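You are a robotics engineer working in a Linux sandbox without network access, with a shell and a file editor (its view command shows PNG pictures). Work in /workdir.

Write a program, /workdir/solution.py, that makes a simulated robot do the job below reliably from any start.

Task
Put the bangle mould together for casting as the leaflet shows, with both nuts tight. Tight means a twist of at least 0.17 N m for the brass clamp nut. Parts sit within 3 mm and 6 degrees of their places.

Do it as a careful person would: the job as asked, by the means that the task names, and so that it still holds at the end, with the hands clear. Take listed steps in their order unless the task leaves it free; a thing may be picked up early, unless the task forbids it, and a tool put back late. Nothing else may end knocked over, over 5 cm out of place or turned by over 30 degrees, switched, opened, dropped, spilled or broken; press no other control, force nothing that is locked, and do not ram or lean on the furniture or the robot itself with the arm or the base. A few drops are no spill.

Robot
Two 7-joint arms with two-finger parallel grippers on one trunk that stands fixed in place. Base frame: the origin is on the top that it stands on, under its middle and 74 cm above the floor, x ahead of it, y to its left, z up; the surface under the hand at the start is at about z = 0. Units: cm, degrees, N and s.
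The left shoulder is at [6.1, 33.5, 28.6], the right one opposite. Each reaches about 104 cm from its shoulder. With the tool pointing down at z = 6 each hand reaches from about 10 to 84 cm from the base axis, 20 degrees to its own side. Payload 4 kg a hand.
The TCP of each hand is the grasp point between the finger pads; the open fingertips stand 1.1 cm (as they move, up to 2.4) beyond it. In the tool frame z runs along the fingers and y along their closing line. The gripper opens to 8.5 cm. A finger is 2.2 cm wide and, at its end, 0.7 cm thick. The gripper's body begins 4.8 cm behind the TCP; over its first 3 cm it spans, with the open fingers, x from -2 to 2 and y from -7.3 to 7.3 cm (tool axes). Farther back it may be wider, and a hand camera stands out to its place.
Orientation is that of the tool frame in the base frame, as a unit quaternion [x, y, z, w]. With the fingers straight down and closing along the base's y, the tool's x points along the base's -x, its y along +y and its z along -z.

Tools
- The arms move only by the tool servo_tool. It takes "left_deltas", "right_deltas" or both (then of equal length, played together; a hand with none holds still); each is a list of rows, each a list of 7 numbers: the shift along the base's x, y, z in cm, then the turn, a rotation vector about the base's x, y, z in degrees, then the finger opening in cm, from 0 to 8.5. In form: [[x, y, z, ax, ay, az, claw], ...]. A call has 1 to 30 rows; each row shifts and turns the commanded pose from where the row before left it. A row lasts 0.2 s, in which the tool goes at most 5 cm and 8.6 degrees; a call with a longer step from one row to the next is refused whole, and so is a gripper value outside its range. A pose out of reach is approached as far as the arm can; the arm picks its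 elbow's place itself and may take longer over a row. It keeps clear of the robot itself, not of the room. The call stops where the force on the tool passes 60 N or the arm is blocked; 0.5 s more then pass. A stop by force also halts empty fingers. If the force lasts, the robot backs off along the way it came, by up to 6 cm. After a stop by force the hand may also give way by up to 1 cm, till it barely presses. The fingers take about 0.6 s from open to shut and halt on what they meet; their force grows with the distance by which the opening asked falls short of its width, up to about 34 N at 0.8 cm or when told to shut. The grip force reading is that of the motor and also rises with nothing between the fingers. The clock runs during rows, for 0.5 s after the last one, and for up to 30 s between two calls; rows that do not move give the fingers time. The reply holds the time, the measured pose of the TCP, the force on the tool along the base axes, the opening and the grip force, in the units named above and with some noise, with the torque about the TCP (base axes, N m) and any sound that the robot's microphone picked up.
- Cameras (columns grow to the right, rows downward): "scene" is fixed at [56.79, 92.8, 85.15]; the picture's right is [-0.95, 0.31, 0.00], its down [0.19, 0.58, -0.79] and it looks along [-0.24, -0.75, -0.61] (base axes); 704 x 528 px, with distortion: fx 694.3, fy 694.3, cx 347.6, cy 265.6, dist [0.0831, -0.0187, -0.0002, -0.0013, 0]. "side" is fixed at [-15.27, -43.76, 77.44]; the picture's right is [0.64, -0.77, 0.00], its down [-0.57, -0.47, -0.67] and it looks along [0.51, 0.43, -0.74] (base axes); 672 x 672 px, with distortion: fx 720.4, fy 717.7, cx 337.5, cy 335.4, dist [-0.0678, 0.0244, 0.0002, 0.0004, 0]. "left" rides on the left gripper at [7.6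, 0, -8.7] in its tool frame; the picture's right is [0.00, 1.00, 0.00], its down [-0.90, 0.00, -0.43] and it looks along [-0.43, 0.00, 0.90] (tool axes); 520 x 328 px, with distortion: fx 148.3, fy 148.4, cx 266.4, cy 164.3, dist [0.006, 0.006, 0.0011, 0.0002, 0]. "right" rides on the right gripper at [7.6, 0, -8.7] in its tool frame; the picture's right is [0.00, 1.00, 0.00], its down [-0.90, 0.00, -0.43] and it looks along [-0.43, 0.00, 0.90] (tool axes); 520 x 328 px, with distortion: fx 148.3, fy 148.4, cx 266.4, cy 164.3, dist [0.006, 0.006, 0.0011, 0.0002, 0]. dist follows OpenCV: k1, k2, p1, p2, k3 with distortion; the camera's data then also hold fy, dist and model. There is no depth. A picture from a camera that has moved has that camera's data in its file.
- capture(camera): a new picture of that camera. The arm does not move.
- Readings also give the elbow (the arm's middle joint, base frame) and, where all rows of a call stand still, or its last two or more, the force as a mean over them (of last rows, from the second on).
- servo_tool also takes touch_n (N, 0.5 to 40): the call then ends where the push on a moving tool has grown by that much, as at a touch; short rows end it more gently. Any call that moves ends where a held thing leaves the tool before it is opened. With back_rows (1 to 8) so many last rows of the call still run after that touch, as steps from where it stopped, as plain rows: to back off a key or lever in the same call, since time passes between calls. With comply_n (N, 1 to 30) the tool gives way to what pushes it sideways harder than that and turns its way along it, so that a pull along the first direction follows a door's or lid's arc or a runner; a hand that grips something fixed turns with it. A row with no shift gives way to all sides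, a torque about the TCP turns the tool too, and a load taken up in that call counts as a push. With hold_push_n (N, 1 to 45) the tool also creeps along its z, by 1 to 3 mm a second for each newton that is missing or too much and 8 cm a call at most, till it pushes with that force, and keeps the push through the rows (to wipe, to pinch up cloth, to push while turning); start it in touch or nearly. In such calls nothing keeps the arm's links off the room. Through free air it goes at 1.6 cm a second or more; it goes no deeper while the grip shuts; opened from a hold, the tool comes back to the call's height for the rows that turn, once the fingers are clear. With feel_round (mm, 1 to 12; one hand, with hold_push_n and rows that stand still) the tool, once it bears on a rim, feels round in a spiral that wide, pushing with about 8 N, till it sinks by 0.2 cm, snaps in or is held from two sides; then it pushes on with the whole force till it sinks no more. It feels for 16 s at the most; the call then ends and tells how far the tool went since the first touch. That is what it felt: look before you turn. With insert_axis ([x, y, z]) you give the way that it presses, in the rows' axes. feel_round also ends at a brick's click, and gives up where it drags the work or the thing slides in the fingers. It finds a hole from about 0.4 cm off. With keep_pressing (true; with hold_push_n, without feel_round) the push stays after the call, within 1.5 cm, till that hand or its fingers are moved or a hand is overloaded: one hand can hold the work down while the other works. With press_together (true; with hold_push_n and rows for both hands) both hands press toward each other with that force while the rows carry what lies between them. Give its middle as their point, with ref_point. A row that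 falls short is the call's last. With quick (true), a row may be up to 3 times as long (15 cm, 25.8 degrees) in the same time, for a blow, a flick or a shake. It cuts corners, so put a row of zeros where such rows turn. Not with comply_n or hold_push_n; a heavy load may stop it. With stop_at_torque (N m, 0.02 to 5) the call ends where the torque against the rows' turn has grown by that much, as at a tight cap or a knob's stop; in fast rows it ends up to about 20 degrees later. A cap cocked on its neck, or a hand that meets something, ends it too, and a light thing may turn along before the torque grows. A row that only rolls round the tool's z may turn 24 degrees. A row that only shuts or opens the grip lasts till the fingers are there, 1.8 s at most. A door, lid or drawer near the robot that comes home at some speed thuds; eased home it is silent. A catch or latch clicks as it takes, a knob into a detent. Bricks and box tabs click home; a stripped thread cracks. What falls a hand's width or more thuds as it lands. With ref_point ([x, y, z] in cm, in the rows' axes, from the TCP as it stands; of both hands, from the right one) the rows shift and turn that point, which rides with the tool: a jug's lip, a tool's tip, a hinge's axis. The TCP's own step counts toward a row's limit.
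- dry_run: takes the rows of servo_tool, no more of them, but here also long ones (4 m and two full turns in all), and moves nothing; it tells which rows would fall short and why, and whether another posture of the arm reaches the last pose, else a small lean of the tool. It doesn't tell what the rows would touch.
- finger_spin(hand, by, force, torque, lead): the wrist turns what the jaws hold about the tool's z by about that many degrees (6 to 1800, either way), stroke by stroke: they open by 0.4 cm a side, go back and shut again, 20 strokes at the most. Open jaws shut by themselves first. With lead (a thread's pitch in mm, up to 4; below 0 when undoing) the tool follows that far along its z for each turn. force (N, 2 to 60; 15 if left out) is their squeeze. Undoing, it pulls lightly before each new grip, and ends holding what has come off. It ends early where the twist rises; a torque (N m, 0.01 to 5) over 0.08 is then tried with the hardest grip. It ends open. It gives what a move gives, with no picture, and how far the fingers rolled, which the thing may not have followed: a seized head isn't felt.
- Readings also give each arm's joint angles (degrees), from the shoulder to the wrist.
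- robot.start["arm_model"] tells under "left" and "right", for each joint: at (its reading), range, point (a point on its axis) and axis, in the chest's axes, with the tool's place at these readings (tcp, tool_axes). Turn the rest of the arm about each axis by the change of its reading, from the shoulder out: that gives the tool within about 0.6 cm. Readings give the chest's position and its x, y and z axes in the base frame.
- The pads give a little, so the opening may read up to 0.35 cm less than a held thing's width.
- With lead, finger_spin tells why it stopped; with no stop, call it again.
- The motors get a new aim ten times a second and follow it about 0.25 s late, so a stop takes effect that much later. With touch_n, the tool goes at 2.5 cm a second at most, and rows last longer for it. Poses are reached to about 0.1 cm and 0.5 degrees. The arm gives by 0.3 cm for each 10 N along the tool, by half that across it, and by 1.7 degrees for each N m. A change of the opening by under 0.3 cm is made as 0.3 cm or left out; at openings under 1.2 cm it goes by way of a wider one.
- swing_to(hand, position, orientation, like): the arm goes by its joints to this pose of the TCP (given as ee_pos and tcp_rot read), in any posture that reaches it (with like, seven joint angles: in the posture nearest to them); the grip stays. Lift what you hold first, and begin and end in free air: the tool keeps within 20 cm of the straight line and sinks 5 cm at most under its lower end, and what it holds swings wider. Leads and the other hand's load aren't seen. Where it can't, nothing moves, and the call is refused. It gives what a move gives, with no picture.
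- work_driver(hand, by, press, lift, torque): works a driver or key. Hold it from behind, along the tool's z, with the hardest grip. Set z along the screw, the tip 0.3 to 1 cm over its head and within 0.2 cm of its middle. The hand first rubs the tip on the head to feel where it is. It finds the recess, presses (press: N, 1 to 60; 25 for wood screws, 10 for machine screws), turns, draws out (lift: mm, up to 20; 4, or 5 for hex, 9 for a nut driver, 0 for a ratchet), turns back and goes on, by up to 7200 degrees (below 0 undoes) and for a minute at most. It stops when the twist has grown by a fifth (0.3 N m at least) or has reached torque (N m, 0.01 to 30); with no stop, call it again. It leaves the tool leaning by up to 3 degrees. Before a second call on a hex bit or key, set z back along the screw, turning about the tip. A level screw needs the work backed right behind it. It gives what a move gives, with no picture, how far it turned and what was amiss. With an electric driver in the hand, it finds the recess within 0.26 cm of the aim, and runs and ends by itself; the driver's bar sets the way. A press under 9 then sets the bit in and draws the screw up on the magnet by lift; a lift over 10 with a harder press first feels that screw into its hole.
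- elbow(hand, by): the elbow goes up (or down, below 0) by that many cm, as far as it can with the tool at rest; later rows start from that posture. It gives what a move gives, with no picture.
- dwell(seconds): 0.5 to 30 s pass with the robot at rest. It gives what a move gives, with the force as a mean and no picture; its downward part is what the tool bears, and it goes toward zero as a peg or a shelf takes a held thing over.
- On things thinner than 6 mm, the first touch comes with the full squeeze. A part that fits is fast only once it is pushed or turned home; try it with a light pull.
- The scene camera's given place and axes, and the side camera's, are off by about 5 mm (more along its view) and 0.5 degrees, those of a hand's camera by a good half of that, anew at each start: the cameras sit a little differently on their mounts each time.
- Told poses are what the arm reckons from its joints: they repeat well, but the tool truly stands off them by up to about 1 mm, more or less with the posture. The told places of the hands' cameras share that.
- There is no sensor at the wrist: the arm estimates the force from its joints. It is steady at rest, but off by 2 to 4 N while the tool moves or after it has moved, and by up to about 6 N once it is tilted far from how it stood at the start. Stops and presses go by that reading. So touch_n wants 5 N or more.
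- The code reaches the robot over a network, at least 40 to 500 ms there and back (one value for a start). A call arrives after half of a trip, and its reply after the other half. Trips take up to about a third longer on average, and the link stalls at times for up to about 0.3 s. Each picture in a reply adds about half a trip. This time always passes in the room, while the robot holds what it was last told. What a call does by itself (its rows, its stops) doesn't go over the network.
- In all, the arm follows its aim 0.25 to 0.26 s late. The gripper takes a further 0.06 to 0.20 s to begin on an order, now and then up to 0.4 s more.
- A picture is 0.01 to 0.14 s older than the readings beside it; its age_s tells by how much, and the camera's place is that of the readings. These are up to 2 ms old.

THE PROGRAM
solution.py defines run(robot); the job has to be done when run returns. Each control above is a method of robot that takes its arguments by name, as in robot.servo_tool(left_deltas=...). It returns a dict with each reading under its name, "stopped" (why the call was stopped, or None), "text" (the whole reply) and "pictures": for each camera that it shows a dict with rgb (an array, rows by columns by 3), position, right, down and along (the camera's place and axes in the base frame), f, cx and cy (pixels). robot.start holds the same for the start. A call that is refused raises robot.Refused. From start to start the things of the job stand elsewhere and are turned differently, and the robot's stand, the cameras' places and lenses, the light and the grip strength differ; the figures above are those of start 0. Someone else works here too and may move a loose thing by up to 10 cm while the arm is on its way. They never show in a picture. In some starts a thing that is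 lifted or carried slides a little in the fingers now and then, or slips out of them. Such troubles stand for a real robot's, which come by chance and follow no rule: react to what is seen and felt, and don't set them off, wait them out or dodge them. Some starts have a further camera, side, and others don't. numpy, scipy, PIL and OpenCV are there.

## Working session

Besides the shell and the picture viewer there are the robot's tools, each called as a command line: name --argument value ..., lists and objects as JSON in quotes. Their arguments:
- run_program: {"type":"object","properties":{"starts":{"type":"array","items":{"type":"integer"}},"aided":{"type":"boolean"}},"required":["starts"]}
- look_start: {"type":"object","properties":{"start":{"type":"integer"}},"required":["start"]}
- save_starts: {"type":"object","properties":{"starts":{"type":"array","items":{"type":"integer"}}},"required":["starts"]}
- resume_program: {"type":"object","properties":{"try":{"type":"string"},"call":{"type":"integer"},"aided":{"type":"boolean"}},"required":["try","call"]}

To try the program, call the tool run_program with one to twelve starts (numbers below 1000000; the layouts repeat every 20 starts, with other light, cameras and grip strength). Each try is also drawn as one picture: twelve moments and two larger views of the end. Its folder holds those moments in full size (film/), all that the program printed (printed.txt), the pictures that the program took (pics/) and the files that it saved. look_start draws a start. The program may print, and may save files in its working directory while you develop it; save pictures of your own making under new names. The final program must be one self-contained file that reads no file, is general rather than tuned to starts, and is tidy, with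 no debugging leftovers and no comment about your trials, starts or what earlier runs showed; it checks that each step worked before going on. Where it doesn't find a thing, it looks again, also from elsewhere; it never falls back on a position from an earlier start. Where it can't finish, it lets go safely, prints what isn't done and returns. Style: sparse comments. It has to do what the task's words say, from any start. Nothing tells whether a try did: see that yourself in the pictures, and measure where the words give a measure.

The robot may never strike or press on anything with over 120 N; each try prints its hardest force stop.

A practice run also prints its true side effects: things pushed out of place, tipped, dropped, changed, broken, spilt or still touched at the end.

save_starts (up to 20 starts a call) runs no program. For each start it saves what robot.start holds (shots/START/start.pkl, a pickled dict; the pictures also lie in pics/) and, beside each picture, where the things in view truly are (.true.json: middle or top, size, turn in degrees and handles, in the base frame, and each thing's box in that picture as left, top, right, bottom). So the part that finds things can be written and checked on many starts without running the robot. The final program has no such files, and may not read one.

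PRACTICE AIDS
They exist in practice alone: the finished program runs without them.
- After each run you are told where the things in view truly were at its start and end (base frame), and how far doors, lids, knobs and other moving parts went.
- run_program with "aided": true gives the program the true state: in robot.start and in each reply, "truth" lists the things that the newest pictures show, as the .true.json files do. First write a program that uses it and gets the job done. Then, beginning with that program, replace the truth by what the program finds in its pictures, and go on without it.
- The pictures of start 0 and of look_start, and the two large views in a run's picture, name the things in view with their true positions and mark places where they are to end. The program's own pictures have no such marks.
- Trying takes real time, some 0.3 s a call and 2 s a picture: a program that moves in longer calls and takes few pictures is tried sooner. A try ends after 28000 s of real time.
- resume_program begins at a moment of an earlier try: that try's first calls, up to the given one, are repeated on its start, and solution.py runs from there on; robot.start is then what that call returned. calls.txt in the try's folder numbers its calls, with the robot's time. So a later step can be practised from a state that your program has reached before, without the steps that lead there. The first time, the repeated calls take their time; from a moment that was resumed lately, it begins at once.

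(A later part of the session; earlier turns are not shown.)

```bash
cd /workdir; cat src/c_parts.py src/d_plan.py
```

```text
# ---------------------------------------------------------------- the parts, each with its origin at its foot

STUD, STUD_TOP, BASE_TOP, PLATE_TOP = 4.9, 5.0, 1.2, 4.0
VENT_PORT, CONE_PORT = np.array([0, -3.43, 0.8]), np.array([0, 3.45, 0.8])


def drum(radius, low, high, x=0.0):
    levels = np.linspace(low, high, int((high - low) / 0.8) + 2)
    return np.concatenate([arc([x, 0, z], radius, int(6 + 6 * radius))[0] for z in levels])


def slab(corners, low, high):
    edge = joined([line([*a, 0], [*b, 0], 0) for a, b in zip(corners, corners[1:] + corners[:1])])[0][::2]
    edge = np.r_[edge, np.c_[corners, np.zeros(len(corners))]]
    return np.r_[edge + low * UP, edge + high * UP]


def block(x0, x1, y0, y1, low, high):
    return slab([(x0, y0), (x1, y0), (x1, y1), (x0, y1)], low, high)


class Grasp:
    """Where the fingers take a part: the point on its top, the width, the depth, and the closing line's turn from x."""

    def __init__(self, at, width, depth, turned=0.0):
        self.at, self.width, self.depth, self.turned = np.array(at, float), width, depth, turned
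        self.pinch, self.opening = self.at - depth / 2 * UP, width + 1.2


class Kind:
    """A kind of part: its colour, its edges, its bulk as convex pieces, and its grasps, the best first."""

    def __init__(self, name, colour, shape, bulk, *grasps):
        self.name, self.colour, self.shape, self.bulk, self.grasps = name, colour, shape, bulk, grasps
        self.points = np.concatenate(bulk)
        self.middle, self.big = self.points.mean(0), np.ptp(self.points[:, 1]) > 5
        self.round = isinstance(shape, Turned)


SHELL_SIDE = [(0, 3.77), (0, 4.7), (4.4, 4.7), (5.8, 3.3), (5.8, 0)]

BASE = Kind('base', lambda v: (v.blue > -0.06) & (abs(v.red) < 0.15),
            Flat(rectangle(7, 5.2, 1.05), channels=[[1, 0, -1]]),
            [block(-7, 7, -5.2, 5.2, 0, BASE_TOP)] + [drum(0.25, BASE_TOP, STUD_TOP, s * STUD) for s in (-1, 1)])
CORE = Kind('core', lambda v: (v.light > 1) & (v.blue > -0.12) & (abs(v.red) < 0.1),
            Turned([(3.12, 0), (3.12, 2), (0.76, 2.001), (0.76, 5.15), (0.65, 5.3)], [(3.12, 2)]),
            [np.r_[drum(3.15, 0, 2), drum(2, 2, 2)], drum(0.78, 2, 5.3)], Grasp((0, 0, 5.3), 1.55, 2.4))
SHELL = Kind('half shell', lambda v: (v.red > 0.1) & (v.blue > -0.03),
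             Flat([line((a[0], s * a[1], 2), (b[0], s * b[1], 2)) for s in (-1, 1)
                   for a, b in zip(SHELL_SIDE, SHELL_SIDE[1:])]
                  + [arc([0, 0, 2], 3.77, 30, -86, 86), arc([STUD, 0, 2], 0.3, 10)]),
             [slab([(x, s * y) for x, y in piece], 0, 2) for s in (-1, 1)
              for piece in ([(0, 3.77), (0, 4.7), (4.4, 4.7), (2.3, 3)], [(2.3, 3), (4.4, 4.7), (5.8, 3.3), (5.8, 0), (3.77, 0)])],
             Grasp((4.7, 0, 2), 2.2, 1.15), *(Grasp((3.55, 3.55 * s, 2), 2.83, 1.15, 45 * s) for s in (-1, 1)))
PLATE = Kind('plate', lambda v: (v.red < -0.15) & (v.blue > 0.17),
             Flat(rectangle(5.8, 4.7, 0.8) + [arc([x, y, 0.8], r, 10) for x, y, r in (
                 (0, 0, 0.8), (STUD, 0, 0.3), (-STUD, 0, 0.3), (0, CONE_PORT[1], 0.36), (0, VENT_PORT[1], 0.22))]),
             [block(-5.8, 5.8, -4.7, 4.7, 0, 0.8)] + [block(x - 0.3, x + 0.3, -2.3, 2.3, 0.8, 2.2) for x in (-2.2, 2.2)],
             Grasp((0, 0, 2.2), 5.0, 1.1))
NUT = Kind('nut', lambda v: (v.blue < -0.6) & (v.red > -0.1) & (v.red < 0.15 - 0.27 * v.blue),
           Turned([(0.77, 0), (0.77, 1.38), (1.18, 1.4), (1.18, 2.5), (1.08, 2.6)], [(0.3, 2.6)]),
           [drum(0.77, 0, 1.4), drum(1.18, 1.4, 2.6)], Grasp((0, 0, 2.6), 2.36, 1.0))
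VENT = Kind('vent tube', lambda v: (v.red < -0.25) & (v.blue < -0.05),
            Turned([(0.2, 0), (0.24, 0.05), (0.24, 0.72), (0.6, 0.721), (0.6, 4)]),
            [drum(0.24, 0, 0.72), drum(0.6, 0.72, 4)], Grasp((0, 0, 4), 1.2, 1.7))
CONE = Kind('pouring cone', lambda v: (v.blue < -0.2) & (v.red > 0.42) & (v.red > 0.2 - 0.27 * v.blue),
            Turned([(0.36, 0), (0.41, 0.07), (0.41, 0.74), (0.76, 0.741), (0.76, 2), (1.51, 3.25), (1.51, 4.2)],
                   [(1.3, 4.2)]),
            [drum(0.41, 0, 0.74), drum(0.76, 0.74, 2), np.r_[drum(0.76, 2, 2), drum(1.51, 3.25, 4.2)]],
            Grasp((0, 0, 4.2), 3.02, 1.4))


class Part(Body):
    def __init__(self, kind, p, R):
        super().__init__(kind.shape, p, R)
        self.kind, self.fitted, self.shifted, self.tight = kind, kind is BASE, False, False

    @property
    def level(self):
        return self.R[2, 2] > 0.9999

    @property
    def upright(self):
        return self.R[2, 2] > 0.9

    @property
    def middle(self):
        return self.at(self.kind.middle)

    @property
    def heights(self):
        return self.at(self.kind.points)[:, 2]

    def hulls(self):
        return [self.at(piece) for piece in self.kind.bulk]

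    def handle(self, grasp):
        """The point at which the part is taken, and how far below it the fingertips go."""
        if self.upright or not self.kind.round:
            return self.at(grasp.at), grasp.depth
        point = self.at(grasp.pinch)
        return point, min(1.1, point[2] - self.heights.min() - 0.15)

    def grips(self, grasp, yaws, lean):
        """Tool poses that take the part between the ends of the pads."""
        point, depth = self.handle(grasp)
        R, side = frame(yaws, 0 * yaws + lean), 1.0 if lean > 0 else -1.0
        inward = side * frame(yaws, 0 * yaws)[:, :, 0] * max(0.0, 1.1 - 1.5 * np.sin(np.radians(abs(lean))))
        corner = point - depth * UP + inward
        return np.c_[corner - R @ [1.1 * side, 0, tip_reach(grasp.width)], yaws, 0 * yaws + lean]


class Load:
    """A part as the jaws hold and square it: its pose in the tool's axes."""

    def __init__(self, part, grasp, tool_p, tool_R):
        self.part, self.kind, self.grasp = part, part.kind, grasp
        self.sure, self.seen, self.home = part.level or not part.kind.big, None, None
        self.upright, self.origin = part.upright or self.kind.big, np.r_[part.middle[:2], part.heights.min()]
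        R = tool_R.T @ part.R @ turn([0, 0, grasp.turned])
        axis, across = unit(R[:, 2] * [1, 0, 1]), np.array([0, 1.0 if R[1, 0] > 0 else -1.0, 0])
        self.R = np.c_[across, np.cross(axis, across), axis] @ turn([0, 0, -grasp.turned])
        self.p = (part.at(grasp.pinch) - tool_p) @ tool_R * [1, 0, 1] - self.R @ grasp.pinch

    @property
    def points(self):
        return self.p + self.kind.points @ self.R.T

    @property
    def lean(self):
        """The tool's lean at which the part stands upright."""
        return np.degrees(np.arctan2(-self.R[0, 2], -self.R[2, 2]))

    def follow(self, tool_p, tool_R):
        self.part.p, self.part.R = tool_p + tool_R @ self.p, tool_R @ self.R

    def yaw_for(self, part_yaw):
        return wrap(part_yaw + bearing(self.R[1]) - 90)

    def over(self, place, yaws):
        """Tool poses that stand the part at the place."""
        yaws = np.atleast_1d(yaws)
        leans = np.full(len(yaws), self.lean)
        return np.c_[place - frame(yaws, leans) @ self.p, yaws, leans]

    def laid(self, spot, yaws):
        """Tool poses that put the part down at the spot: upright if it is big or was so, or else on its side."""
        leans = np.full(len(yaws), self.lean if self.upright else self.lean - 90 * np.sign(self.lean))
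        points = self.points @ frame(yaws, leans).transpose(0, 2, 1)
        return np.c_[spot[:2] - points.mean(1)[:, :2], spot[2] - points[..., 2].min(1), yaws, leans]


def hand_boxes(opening):
    """Lower and upper corners of boxes round one half of the hand, in its own axes; the pads come first."""
    half, tip = opening / 2, tip_reach(opening)
    return np.array([[(-1.1, half, tip - 0.8), (1.1, half + 1, tip)],
                     [(-1.1, half, tip - 3.8), (1.1, half + 1.45, tip - 0.8)],
                     [(-1.9, half, -4.8), (1.9, half + 2.6, tip - 3.8)],
                     [(-2, -1, -8.5), (2, 7.3, -3.5)],
                     [(6.8, -1, -12), (10.2, 2, -8.5)],
                     [(-5.8, -1, -19), (8.2, 5, -8.5)]])


# ---------------------------------------------------------------- getting about

EVERY_WAY = np.arange(0, 360, 15.0)


class Bench:
    """The two arms and the parts between them."""

    def __init__(self, robot):
        self.robot = robot
        self.arms = [Arm(robot, 'left'), Arm(robot, 'right')]
        self.parts, self.blocked, self.vacated = [], [], []
        self.front, self.sides = 38.0, 46.0

    def other(self, arm):
        return self.arms[1 - self.arms.index(arm)]

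    def rest(self, arm):
        pose = np.array([[28, 34 * arm.sign, 25, 180, 0]], float)
        return pose[0], arm.postures(pose)[0]

    def links(self, arm, joints):
        p, R, points, _ = arm.chain(joints)
        shoulder, elbow, wrist = points[:, 1:2], points[:, 3:4], points[:, 5:6]
        steps = np.linspace(0, 1, 5)[:, None]
        return np.concatenate([(shoulder + elbow) / 2, elbow + (wrist - elbow) * steps,
                               wrist + (p[:, None] - wrist) * steps[1:3] * 0.8], 1)

    def clearance(self, arm, joints, opening, skip=None, load=None):
        """The least gap that rows of joint angles leave to the parts and the room."""
        p, R = arm.chain(joints)[:2]
        boxes = hand_boxes(opening)
        corners = np.concatenate([box(b[:, 0], (b[1, 1], -b[1, 1]), b[:, 2]) for b in boxes])
        if load is not None:
            boxes = np.r_[boxes, [[load.min(0), [load[:, 0].max(), abs(load[:, 1]).max(), load[:, 2].max()]]]]
        hand = p[:, None] + corners @ R.transpose(0, 2, 1)
        body = np.concatenate([hand, self.links(arm, joints)], 1)
        thick = np.r_[np.zeros(len(corners)), np.full(body.shape[1] - len(corners), 5.0)]
        x, y, z = body.transpose(2, 0, 1)
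        idle = self.other(arm)
        pose, parked = self.rest(idle)
        beside = np.r_[self.links(idle, parked[None])[0], [pose[:3] + 4 * UP, pose[:3] + 10 * UP]]
        gaps = [0.9 * (self.front + np.minimum(z, 35) / 2 - x) - thick, self.sides - abs(y) - thick,
                np.hypot(x, y) - 10 - thick, (z - thick - 1.7)[:, 16:],
                np.hypot(hand[..., 0] - 6, abs(hand[..., 1]) - 33) - 6.5,
                np.linalg.norm(body[:, :, None] - beside, axis=3).min(2) - 10 - thick]
        near = [part.at(part.kind.points) for part in self.parts if part is not skip]
        if near:
            local = (np.concatenate(near) - p[:, None]) @ R
            local[..., 1] = abs(local[..., 1])
            for low, high in boxes:
                apart = np.linalg.norm(local - np.clip(local, low, high), axis=2)
                gaps.append(np.where(apart > 0.1, apart, -5))
        return np.min([gap.min(1) for gap in gaps], 0)

    def choose(self, arm, poses, opening, skip, extra=0.0, load=None):
        """The cost, pose and joint angles of the best of the poses."""
        for pose, radius in self.blocked:
            alike = (abs((frame(*poses[:, 3:].T) * frame(*pose[3:])).sum(1))[:, 1:] > [0.9, 0.97]).all(1)
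            extra = extra + 6.0 * alike * (np.linalg.norm(poses[:, :2] - pose[:2], axis=1) < radius)
        joints = arm.postures(poses)
        cost = strain(joints) + np.repeat(np.broadcast_to(extra, len(poses)), 6)
        able = np.flatnonzero(np.isfinite(cost))
        if len(able):
            gap = self.clearance(arm, joints[able], opening, skip, load)
            cost[able] += np.where(gap < 0.1, np.inf, 3 * np.maximum(0, 1.5 - gap))
        best = cost.argmin()
        return cost[best], poses[best // 6], joints[best]

    def lowest(self, arm, p, R):
        """The least height of the fingertips and the load at rows of tool poses."""
        points = np.r_[box((-1.1, 1.1), (0,), (2.5,)), arm.load.points if arm.load else np.zeros((0, 3))]
        return (p[:, 2] + points @ R[:, 2].T).min()

    def leg(self, arm, start, end):
        """The clearance and the raised ends (poses, joint angles) of the best swing between two stances."""
        held, load = (arm.load.part, arm.load.points) if arm.load else (None, None)
        best = (-np.inf,)
        for height in (9, 10, 11, 12, 14, 16, 19, 22, 26, 30, 35):
            ends = np.array([raised(pose, max(0, height - pose[2])) for pose, _ in (start, end)])
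            angles = arm.reach(ends, np.array([start[1], end[1]]))
            if abs(angles).max() < 175:
                path = np.linspace(*angles, 25)
                p, R = arm.chain(path)[:2]
                way = unit(p[-1] - p[0])
                stray = np.linalg.norm(p - p[0] - np.outer((p - p[0]) @ way, way), axis=1).max()
                gap = min(1.5, self.clearance(arm, path, arm.opening, held, load).min(), self.lowest(arm, p, R) - 5,
                          19 - stray, p[:, 2].min() - ends[:, 2].min() + 5)
                best = max(best, (gap - height / 50, ends, angles[1]), key=lambda option: option[0])
                if gap == 1.5:
                    break
        return best

    def routes(self, arm, end):
        """Series of swings to a stance, the clearest first: direct, or by way of a stance in the open."""
        start = arm.aim, arm.joints
        routes = [[self.leg(arm, start, end)]]
        if routes[0][0][0] > 0:
            yield routes.pop()
        poses = np.array([[28, y * arm.sign, 22, yaw, 0] for y in (5, 22) for yaw in range(0, 360, 60)], float)
        for between in zip(poses, arm.postures(poses)[::6]):
            if np.isfinite(strain(between[1][None])):
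                routes.append([self.leg(arm, start, between), self.leg(arm, between, end)])
        rated = [(min(leg[0] for leg in route) - 0.3 * len(route), route) for route in routes]
        yield from (route for gap, route in sorted(rated, key=lambda option: -option[0])[:4] if gap > -4)

    def travel(self, arm, pose, joints):
        """Go up, swing over as low as is safe, and come down at the pose."""
        if not np.array_equal(pose, self.rest(arm)[0]):
            self.park(self.other(arm))
        for route in self.routes(arm, (pose, joints)):
            note('   route', *[f'{leg[0]:.1f} z{leg[1][1, 2]:.0f}' for leg in route])
            try:
                for _, ends, angles in route:
                    if abs(ends[0, 2] - arm.p[2]) > 0.2:
                        arm.go(ends[0])
                    arm.swing(ends[1], angles)
            except Refusal:
                if ends is route[0][1]:
                    continue
                break
            if ends[1, 2] > pose[2] + 0.2:
                arm.go(pose)
            return
        self.blocked.append((pose, 12))
        raise Refusal(f'the {arm.side} arm has no clear way')

    def park(self, arm):
        pose, joints = self.rest(arm)
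        if np.linalg.norm(arm.p - pose[:3]) > 2 or abs(arm.joints - joints).max() > 30:
            self.travel(arm, pose, joints)

    def plan(self, part, seat):
        """The cost, hand, grasp, pose and joint angles that serve best for carrying the part to the seat."""
        kind, best = part.kind, (np.inf,)
        lying = kind.round and abs(part.R[2, 2]) < 0.9
        ideal = 0 if part.upright or not kind.round or (lying and not seat) else -40
        leans = sorted(np.arange(-55, 56, 5.0), key=lambda lean: abs(lean + 0.1 - ideal))
        for grasp, lean in itertools.product(kind.grasps, leans):
            slant = abs(lean - ideal) / 15 if ideal else abs(lean) / 8 + 2 * bool(lean)
            slant += 12 * bool(grasp.turned)
            if slant > best[0] or (abs(lean) > 40 and part.upright):
                continue
            across = bearing(part.R[:, 2]) if lying else part.yaw + grasp.turned + 90
            groups = [EVERY_WAY] if kind.round and not lying else across + np.array([[0.0], [180.0]])
            for arm, yaws in itertools.product(self.arms, groups):
                cost, grip, joints = self.choose(arm, part.grips(grasp, yaws, lean), grasp.opening, part,
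                                                 slant + max(0.0, -arm.sign * part.p[1]) / 4)
                if cost < best[0]:
                    cost += self.landing(arm, Load(part, grasp, grip[:3], frame(*grip[3:])), seat)[0]
                if cost < best[0]:
                    best = (cost, arm, grasp, grip, joints)
        return best

    def landing(self, arm, load, seat, yaws=EVERY_WAY):
        """The cost, pose and joint angles for bringing the load to a seat or, with none, to a free spot."""
        opening = load.grasp.width + 0.6
        if seat:
            poses = load.over(seat.p + seat.short * UP, yaws if load.kind.round else load.yaw_for(seat.yaw))
            return self.choose(arm, poses, opening, load.part, np.inf if abs(load.lean) > 65 else 0.0)
        poses = np.concatenate([load.laid(spot, yaws) for spot in self.vacated[-2:] or [load.origin]])
        return self.choose(arm, poses, opening, load.part, np.maximum(0, -arm.sign * poses[:, 1]) / 4, load.points)
```

```bash
cd /workdir; cat src/e_find.py; sed -n 1,260p src/f_job.py
```

```text
# ---------------------------------------------------------------- finding parts

SURE, LIKELY, POSSIBLE = 0.65, 0.4, 0.27


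def distinct(guesses, count, apart):
    """The best of the (score, place, ...) guesses that are not near a better one."""
    kept = []
    for guess in sorted(guesses, key=lambda guess: -guess[0]):
        if len(kept) < count and all(np.linalg.norm((guess[1] - other[1])[:2]) > apart for other in kept):
            kept.append(guess)
    return kept


def around(point, radius):
    return point[:2] + np.array([[-radius], [radius]])


def edge_field(views, grid, channels):
    """The directions of the edges that the pictures show at the grid's points, as doubled angles."""
    field, count = 0, 0
    for view in views:
        pixels = view.project(grid)
        seen = cv2.erode(view.sample(view.clear, pixels), np.ones((7, 7))) > 0.99
        dy, dx = np.gradient(cv2.GaussianBlur(view.sample(view.rgb, pixels), (0, 0), 1.1) @ channels.T, axis=(0, 1))
        edge = ((dx + 1j * dy) ** 2).sum(-1)
        field, count = field + seen * edge / (abs(edge) + 12), count + seen
    field = field / np.maximum(count, 1)
    return np.stack([field.real, field.imag], -1).astype(np.float32)


def level_guesses(kind, views, area, heights, count):
    """Level poses at which the part's top face has edges all round."""
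    points, tangents = kind.shape.outline(1000 * UP + 0.1)
    guesses, cell = [], 0.25 if kind.big else 0.12
    rim = int(np.hypot(*(points - kind.middle)[:, :2].T).max() / cell) + 4
    xs, ys = (np.arange(low - rim * cell, high + rim * cell, cell) for low, high in area.T)
    for z in heights:
        grid = np.stack(np.meshgrid(xs, ys, z + np.percentile(points[:, 2], 75)), -1)[:, :, 0]
        field = edge_field(views, grid, kind.shape.channels)
        for yaw in [0] if kind.round else range(0, 360 if kind is SHELL else 180, 4):
            R = turn([0, 0, yaw])
            column, row, _ = np.round((points - kind.middle) @ R.T / cell).astype(int).T + rim
            doubled = 2 * np.radians(bearing((tangents @ R.T).T))
            kernel = np.zeros((2 * rim + 1, 2 * rim + 1, 2), np.float32)
            np.add.at(kernel, (row, column), -np.c_[np.cos(doubled), np.sin(doubled)] / len(points))
            score = cv2.matchTemplate(field, kernel, cv2.TM_CCORR)
            for i, j in np.argwhere((score > 0.15) & (score == cv2.dilate(score, np.ones((15, 15))))):
                guesses.append((score[i, j], np.array([xs[j + rim], ys[i + rim], z + kind.middle[2]]), R))
    return [Part(kind, middle - R @ kind.middle, R) for _, middle, R in distinct(guesses, count, 6 * cell)]


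def overlap(part, stencils):
    """How well the part's outline covers its colour, in the pictures that glare has spoilt least."""
    shares = []
    for view in stencils:
        shape = view.paint(part.hulls())
        if (shape & view.clear).sum() > 0.5 * shape.sum() > 0:
            near = (cv2.dilate(shape.astype(np.uint8), np.ones((13, 13))) > 0) & view.clear
            shares.append((shape & view.mask & near).sum() / ((shape | view.mask) & near).sum())
    return np.mean(np.sort(shares)[len(shares) // 3:]) if shares else 0.0


def colour_spots(kind, stencils, area, count):
    """Places at which the pictures agree on the part's colour."""
    masks, spots = [(view.mask & view.clear).astype(np.uint8) for view in stencils], []
    for view, mask in zip(stencils, masks):
        _, _, stats, centres = cv2.connectedComponentsWithStats(mask)
        for centre in centres[1:][np.argsort(-stats[1:, 4])[:10]]:
            spots.append(view.at_height(np.tile(centre, (28, 1)), np.linspace(0.6, 7.4, 28)))
    spots, blur = np.reshape(spots, (-1, 3)), 3 * kind.grasps[0].width ** 0.5
    spots = spots[((spots[:, :2] > area[0]) & (spots[:, :2] < area[1])).all(1)]
    for _ in range(count if len(spots) else 0):
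        votes, seen = 0, 1.0
        for view, mask in zip(stencils, masks):
            pixels = view.project(spots)
            votes += np.sqrt(view.sample(cv2.GaussianBlur(np.float32(mask), (0, 0), blur), pixels))
            seen += view.sample(view.clear, pixels)
        spot = spots[(votes / seen).argmax()]
        if (votes / seen).max() < 0.15:
            return
        yield spot
        for view, mask in zip(stencils, masks):
            mask[view.paint([spot + kind.points - kind.middle], 4)] = 0


def turned_guesses(kind, stencils, spot):
    """The attitudes in which the part covers its colour best at the spot; a round one either end first."""
    tilts = [(0, 0), (180, 0)] + [(tilt, way) for tilt in ((35, 85) if kind.round else (20, 45))
                                  for way in range(0, 360, 24 if kind.round else 60)]
    turns = [turn(tilt * heading(way)) @ turn([0, 0, yaw]) for tilt, way in tilts
             for yaw in ([0] if kind.round else range(0, 360, 24))]
    parts = sorted((Part(kind, spot - R @ kind.middle, R) for R in turns), key=lambda part: -overlap(part, stencils))
    guesses, rests, half = [], np.array([0, 76 if kind is CONE else 90, 180]), kind.grasps[0].at / 2
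    for part in parts[:5]:
        part.pivot, part.freedom = kind.middle, np.array([1, 1, 1, 20, 20, 20])
        fit([part], stencils, (10, 8, 6, 4, 3))
        if not kind.round:
            guesses.append(part)
        for axis in (part.R[:, 2], -part.R[:, 2]) if kind.round else ():
            tilt = rests[abs(rests - np.degrees(np.arccos(axis[2]))).argmin()]
            R = turn(tilt * heading(bearing(axis) + 90))
            if all(other.R[:, 2] @ R[:, 2] < 0.98 for other in guesses):
                guesses.append(Part(kind, part.at(half) - R @ half, R))
    return guesses


def polish(guess, views, stencils):
    """The guess fitted to the pictures, and rated. It stays level unless a tilt fits clearly better."""
    kind, fits = guess.kind, [guess]
    for tilt in [0] if kind is BASE else [0, 15]:
        part = Part(kind, fits[-1].p, fits[-1].R)
        part.pivot, part.freedom = kind.middle, np.array([1, 1, 0.7 * (kind is not BASE), tilt, tilt, 10])
        fit([part], views, (6, 4, 3, 2, 2) if kind.big else (4, 3, 2, 2))
        sunk = max(0.0, -0.3 - part.heights.min())
        part.cover = overlap(part, stencils)
        doubt = (0.16 if part.upright and not kind.big else 0.06) * bool(tilt)
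        part.rating = part.match + (0.2 if kind.big else 0.5) * (part.cover - 0.8) - doubt - sunk / 2
        part.rating -= max(0.0, 0.4 - part.cover) * kind.big
        part.rating *= part.seen > 0.15
        fits.append(part)
    return max(fits[1:], key=lambda part: part.rating)


def face_ports(plate, views):
    """Turn the plate's frame round if the larger, darker port lies on the wrong side."""
    def shade(port):
        hole = np.concatenate([arc(port, radius, 12)[0] for radius in (0.15, 0.27, 0.36)])
        pixels = [view.project(plate.at(np.r_[hole, arc(port, 0.75, 12)[0]])) for view in views]
        blues = np.array([view.sample(view.rgb[..., 2], at) for view, at in zip(views, pixels)])
        seen = np.array([view.sample(view.clear, at).min() > 0.99 for view, at in zip(views, pixels)])
        return blues[:, :len(hole)].mean(1) / np.maximum(np.median(blues[:, len(hole):], 1), 1), seen

    (large, seen), (small, also_seen) = shade(CONE_PORT), shade(VENT_PORT)
    note('   ports', large, small, seen & also_seen)
    if (large - small)[seen & also_seen].sum() > 0:
        plate.R = plate.R @ turn([0, 0, 180])


def locate(kind, views, area, heights, count=1, hints=(), least=LIKELY):
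    """Up to so many parts of a kind within the area (two corners), the surest first."""
    stencils = [view.stencil(kind) for view in views]
    found = [polish(hint, views, stencils) for hint in hints]

    def best(above):
        rated = [(part.rating, part.middle, part) for part in found if part.rating > above]
        return [part for _, _, part in distinct(rated, count, 2.0)]

    if kind.big:
        found += [polish(guess, views, stencils) for guess in level_guesses(kind, views, area, heights, count + 2)]
    for spot in colour_spots(kind, stencils, area, count + 1) if kind is not BASE else ():
        if sum(part.upright for part in best(SURE)) == count:
            break
        levels = np.arange(0, max(1.0, spot[2] - kind.middle[2] + 1), 0.5)
        guesses = level_guesses(kind, views, around(spot, 2), levels, 2)
        guesses += [Part(kind, np.r_[spot[:2], 0.3], np.eye(3))] * kind.round
        here = [polish(guess, views, stencils) for guess in guesses]
        if not any(part.rating > SURE for part in here):
            here += [polish(guess, views, stencils) for guess in turned_guesses(kind, stencils, spot)]
        found += here
    for part in found[:len(hints)]:
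        part.rating = max(part.rating + 0.08, part.match - 0.12)
    note('   locate', kind.name, *[f'{g.at(kind.middle)} t{np.degrees(np.arccos(min(1, g.R[2, 2]))):.0f} y{g.yaw if g.upright else bearing(g.R[:, 2]):.1f} r{g.rating:.2f} m{g.match:.2f} c{g.cover:.2f};' for g in sorted(found, key=lambda g: -g.rating)[:count + 1]])
    for part in best(least) if kind is PLATE else ():
        face_ports(part, views)
    return best(least)


# ---------------------------------------------------------------- the job

STEPS = [CORE, SHELL, SHELL, PLATE, NUT, NUT, VENT, CONE]
WORK_AREA = np.array([[9.0, -55.0], [54.0, 55.0]])
FELT, SURFACES = 0.5, (0.3, 1.3, 3.2)
PITCH, NUT_START, SPIN_OPENING = 0.1, 0.63, 3.8
TIGHT, FIRM = 0.18, 0.3
SHELL_DROP, ROCKING = 1.3, 0.65


class Seat:
    """Where a part belongs on another. Its foot engages at the height entry, and is let go short of its place."""

    def __init__(self, on, at, turned, entry, short=0.0):
        self.on, self.at, self.turned, self.entry, self.short = on, np.array(at, float), turned, entry, short

    @property
    def p(self):
        return self.on.at(self.at)

    @property
    def yaw(self):
        return self.on.yaw + self.turned

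    def holds(self, part):
        """Whether the part sits here; a nut may still stand high on its stud, a shell be askew on it."""
        anchor = np.array([STUD * (part.kind is SHELL), 0, 0])
        off = part.at(anchor) - self.p - turn([0, 0, self.yaw]) @ anchor
        return (np.hypot(*off[:2]) < 0.35 and -0.4 < off[2] < (0.85 if part.kind is NUT else 0.3)
                and part.R[2, 2] > (0.997 if part.kind.big else 0.98)
                and (part.kind.round or abs(wrap(part.yaw - self.yaw)) < 15))


class Job(Bench):

    def __init__(self, robot):
        super().__init__(robot)
        self.asides, self.reviewed = itertools.cycle((0, 30, -75, 90)), False

    def fitted(self, kind):
        return [part for part in self.parts if part.kind is kind and part.fitted]

    def loose(self, kind):
        return [part for part in self.parts if part.kind is kind and not part.fitted]

    def seats(self, kind):
        """The free places for a part of this kind."""
        on = (self.fitted(PLATE) or self.fitted(BASE))[0]
        if kind is CORE:
            return [Seat(on, BASE_TOP * UP, 0, 2.25)]
        if kind is SHELL:
            turns = [first.yaw - on.yaw + 180 for first in self.fitted(SHELL)] or [0, 180]
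            return [Seat(on, STUD * (np.round(heading(by)) - heading(by)) + BASE_TOP * UP, by, STUD_TOP, SHELL_DROP)
                    for by in turns]
        if kind is PLATE:
            return [Seat(on, (BASE_TOP + 2) * UP, by, 6.5) for by in (0, 180)]
        if kind is NUT:
            seats = [Seat(on, (x, 0, 0.8), 0, STUD_TOP, NUT_START) for x in (STUD, -STUD)]
            return [seat for seat in seats if all(np.linalg.norm(seat.p - nut.p) > 3 for nut in self.fitted(NUT))]
        return [Seat(on, (VENT_PORT if kind is VENT else CONE_PORT) - 0.73 * UP, 0, PLATE_TOP)]

    # looking

    def look(self, arm):
        view = View(arm, self.robot.capture(camera=arm.side)['pictures'][arm.side])
        if arm.load:
            self.check_load(arm, view)
            view = view.without([arm.load.part])
        return view

    def check_load(self, arm, view):
        """Follow a held part that has slid or swung in the fingers."""
        load, kind, pinch = arm.load, arm.load.kind, arm.load.grasp.pinch
        if not arm.holds(load.grasp.width):
            raise Trouble(f'the {kind.name} slipped out')
        p, R = load.seen or (load.p, load.R)
        fits, sideways = [], 0.03 if load.seen and load.sure else 0.3
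        for slid, swung, hinge in ((0, 0, 0), (0, 0, 5), (0.6, 0, 0), (0.6, 0, 5), (0, 10, 5), (0, -10, 5)):
            body = Body(kind.shape, arm.p + arm.R @ p, arm.R @ R, (sideways, 0.1, 0.5, 0.5, hinge, 0.5), frame(arm.pose[3], 0))
            body.pivot = pinch
            body.p, body.R = body.moved(np.array([0, 0, slid, 0, swung, 0]))
            fit([body], [view], (5, 4, 3, 2, 2))
            fits.append((body.match - (0.04 if kind.big else 0.35) * bool(hinge) - 0.05 * bool(slid or swung), body))
            if hinge and body.match > 0.7:
                break
        body = max(fits, key=lambda option: option[0])[1]
        shift = ((body.at(pinch) - arm.p) @ arm.R - p - R @ pinch) * [1, 0, 1]
        swing = Rot.from_matrix(arm.R.T @ body.R @ R.T).as_rotvec(degrees=True) * [0, 1, 0]
        changed = np.linalg.norm(shift) > 0.15 or abs(swing[1]) > (1.2 if kind.big else 2.5)
        note('   in hand', shift, swing[1].round(1), f'{body.match:.2f}', 'CHANGED' * bool(changed and load.seen), np.round([f[1].match for f in fits], 2))
        if body.match > 0.5 and (changed or not load.seen):
            def moved(p, R):
                return p + R @ pinch + shift - turn(swing) @ R @ pinch, turn(swing) @ R
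            if load.seen or not load.sure:
                load.p, load.R = moved(load.p, load.R)
            p, R = moved(p, R)
        load.seen = p, R
        load.follow(arm.p, arm.R)

    def inspect(self, arm, pose, joints):
        """Look at what lies under the pose from both sides, and then from just above it."""
        near = [part.heights.max() for part in self.parts
                if np.linalg.norm(part.middle - pose[:3]) < 25 and not (arm.load and part is arm.load.part)]
        hover = raised(pose, max(5, max(near, default=0) + 1.5 - self.lowest(arm, pose[None, :3], frame(*pose[3:])[None])))
        poses = np.array([hover + np.r_[9 * heading(pose[3] + way), 0, 0] for way in (40, -40, 90, -90, 0, 135, -135)])
        angles = arm.reach(poses, joints)
        cost = strain(angles) + np.arange(7) + 50 * (self.clearance(arm, angles, 8.5, arm.load and arm.load.part) < 1)
        ways = [way for way in cost.argsort()[:2] if cost[way] < 50]
        self.travel(arm, *((poses[ways[0]], angles[ways[0]]) if ways else (hover, arm.reach(hover, joints)[0])))
        views = [self.look(arm)]
        for stop in [*poses[ways[1:]], hover]:
            arm.go(stop, 2.5)
            views.append(self.look(arm))
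        return views

    def survey(self):
        """Pictures of the whole work area, with the cameras turned another way than the last time."""
        views, aside = [], next(self.asides)
        for arm in self.arms:
            arm.claw = 8.5
            for x, y, z in ((26, 4, 22), (26, 19, 22), (28, 34, 25)):
                pose = np.array([x, y * arm.sign, z, 180 + aside * arm.sign, 0], float)
                self.travel(arm, pose, arm.postures(pose[None])[0])
                views.append(self.look(arm))
        return views

    def calibrate(self, arm, views):
        """Measure how the camera sits on the hand, from four sides of a flat part."""
        views = [view for view in views if view.arm is arm]
        parts = locate(SHELL, views, WORK_AREA, SURFACES[:1], 2) + locate(PLATE, views, WORK_AREA, SURFACES[:1])
        parts, bases = [part for part in parts if part.level], locate(BASE, views, WORK_AREA, [0])
        if not parts:
            return
        self.front = max(part.middle[0] for part in parts + bases) + 7
        part = min(parts, key=lambda part: np.linalg.norm(part.middle - [30, 18 * arm.sign, 0]))
        out, close = part.middle - arm.shoulder, []
        spot = arm.shoulder + heading(bearing(out)) * max(25.5, np.hypot(*out[:2])) + 9 * UP
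        for way in (45, 135, 225, 315):
            pose = np.r_[spot, bearing(out) + way, 0]
            self.travel(arm, pose, arm.postures(pose[None])[0])
            close.append(self.look(arm))
        part.freedom = np.array([1, 1, 0, 0, 0, 5.0])
        fit([part], close, (12, 10, 8, 6, 4, 3), calibrate=True)
        part.freedom[2] = 0.5
        fit([part, *bases], views + close, (4, 3, 2, 2), calibrate=True)
        note('   height', part.p, part.match, [base.match for base in bases], arm.mount)
        on_table = part.p[2] < FELT / 2 and any(base.match > 0.7 for base in bases)
        part.p[2], part.freedom[2] = 0 if on_table else FELT, 0
        fit([part], close, (4, 3, 2, 2), calibrate=True)
        note('calib', arm.side, arm.mount, part.p, part.yaw, part.match)
        arm.calibrated = part.match > 0.7
        arm.mount = arm.mount * arm.calibrated

    def track(self, views):
        """Bring the pose of the mould, and of the shells while they show, up to date."""
        mould = [part for part in self.parts if part.fitted]
        guide = (self.fitted(PLATE) or self.fitted(BASE))[0]
        poses = [(part.p, part.R) for part in mould]
        p, R = guide.p, guide.R

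        def carry(to):
            change = to.R @ R.T
            for part, (old_p, old_R) in zip(mould, poses):
                part.p, part.R = to.p + change @ (old_p - p), change @ old_R

        def guesses():
            yield Part(guide.kind, p, R)
            for guess in level_guesses(guide.kind, views, around(p, 16), [p[2]], 4):
                yield Part(guide.kind, guess.p, guess.R @ turn([0, 0, 180 * (guess.R[:, 0] @ R[:, 0] < 0)]))

        matches = []
        for guess in guesses():
            carry(guess)
            bare = [view.without([part for part in mould if part.p[2] > p[2]]) for view in views]
            fit([guess], bare, (5, 4, 3, 2, 2))
            note('   track', guide.kind.name, guess.p - p, f'{guess.yaw - bearing(R[:, 0]):.2f} m{guess.match:.2f} s{guess.seen:.2f}')
            matches.append(guess.match)
            if guess.match > 0.55:
                carry(guess)
                break
        else:
            carry(Part(guide.kind, p, R))
            if matches[0] < max(0.35, max(matches) - 0.05):
                raise Trouble('the mould is not to be seen')
        for shell in self.fitted(SHELL) if guide.kind is BASE else ():
            trial = Body(SHELL.shape, shell.p, shell.R, (0.1, 0.1, 0, 0, 0, 5))
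            trial.pivot = np.array([STUD, 0, 0])
            fit([trial], views, (8, 6, 4, 3, 2, 2))
            note('   shell', (trial.p - guide.p) @ guide.R, f'{wrap(2 * (trial.yaw - guide.yaw)) / 2:.2f} m{trial.match:.2f}')
            if trial.match > 0.55:
                shell.p, shell.R = trial.p, trial.R

    def take_stock(self, views):
        """Find the mould and all parts that are still loose."""
        if self.fitted(BASE):
            self.track(views)
        parts = [part for part in self.parts if part.fitted] or locate(BASE, views, WORK_AREA, [0], least=POSSIBLE)
        for kind in dict.fromkeys(STEPS) if parts else ():
            missing = STEPS.count(kind) - len(self.fitted(kind))
            if missing:
                bare = [view.without(self.fitted(kind)) for view in views]
                parts += locate(kind, bare, WORK_AREA, SURFACES, missing, least=LIKELY if kind.big else POSSIBLE)
        self.parts = parts
        self.front = max([self.front] + [part.middle[0] + 6 for part in parts])
        self.sides = max([self.sides] + [abs(part.middle[1]) + 6 for part in parts])

    def spot(self, part, views):
        """Find the part again, close up; the record of it is replaced or struck out."""
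        kind = part.kind
        others = [other for other in self.parts if other.kind is kind and other is not part]
        hints = [Part(kind, part.p + high * UP, part.R) for high in (0, 1.2)]
        found = locate(kind, [view.without(others) for view in views], around(part.middle, 13),
                       {0.3, round(part.heights.min(), 1)}, hints=hints)
        self.parts.remove(part)
        if not found:
            raise Trouble(f'the {kind.name} is not where it was')
        resting = found[0].level or (not kind.big and abs(found[0].R[2, 2]) < 0.3)
        for above in found[0].heights.min() - np.array([0, FELT]):
            found[0].p[2] -= above * (resting and abs(above) < 0.22)
        found[0].shifted = part.shifted
        self.parts.insert(0, found[0])
        return found[0]

    def begin(self):
        """Clear the view, calibrate both cameras and find the base."""
        for arm in self.arms:
            arm.go(raised(arm.aim, max(1, 31 - arm.p[2])))
        for arm in self.arms + self.arms:
            if abs(arm.joints - self.rest(arm)[1]).max() > 30:
                with contextlib.suppress(Trouble):
                    arm.swing(*self.rest(arm))
        for _ in range(4):
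            with contextlib.suppress(Trouble):
                note('SURVEY')
                views = self.survey()
                for arm in self.arms:
                    if not arm.calibrated:
                        self.calibrate(arm, views)
                if all(arm.calibrated for arm in self.arms):
                    self.take_stock(views)
            if self.parts:
                return
        raise Trouble('the mould and its parts were not found')

    # handling

    def pick(self, arm, part, grasp, grip):
        """Take the part and lift it; tells whether the fingers got well down round it."""
        kind = part.kind
        arm.claw = grasp.opening
        arm.go(np.r_[grip[:2], arm.aim[2], grip[3:]], 2.0)
        arm.play(arm.still(2))
        left = arm.lower(raised(grip, 1.0), 0.5)
        left = left + 1.0 if left else arm.lower(grip if part.upright else raised(grip, -0.15), 0.25)
        if left > part.handle(grasp)[1] + (-0.5 if part.upright else 0.05):
            self.blocked.append((grip, 4))
            raise Trouble(f'something is in the way of the {kind.name}')
        if left:
```

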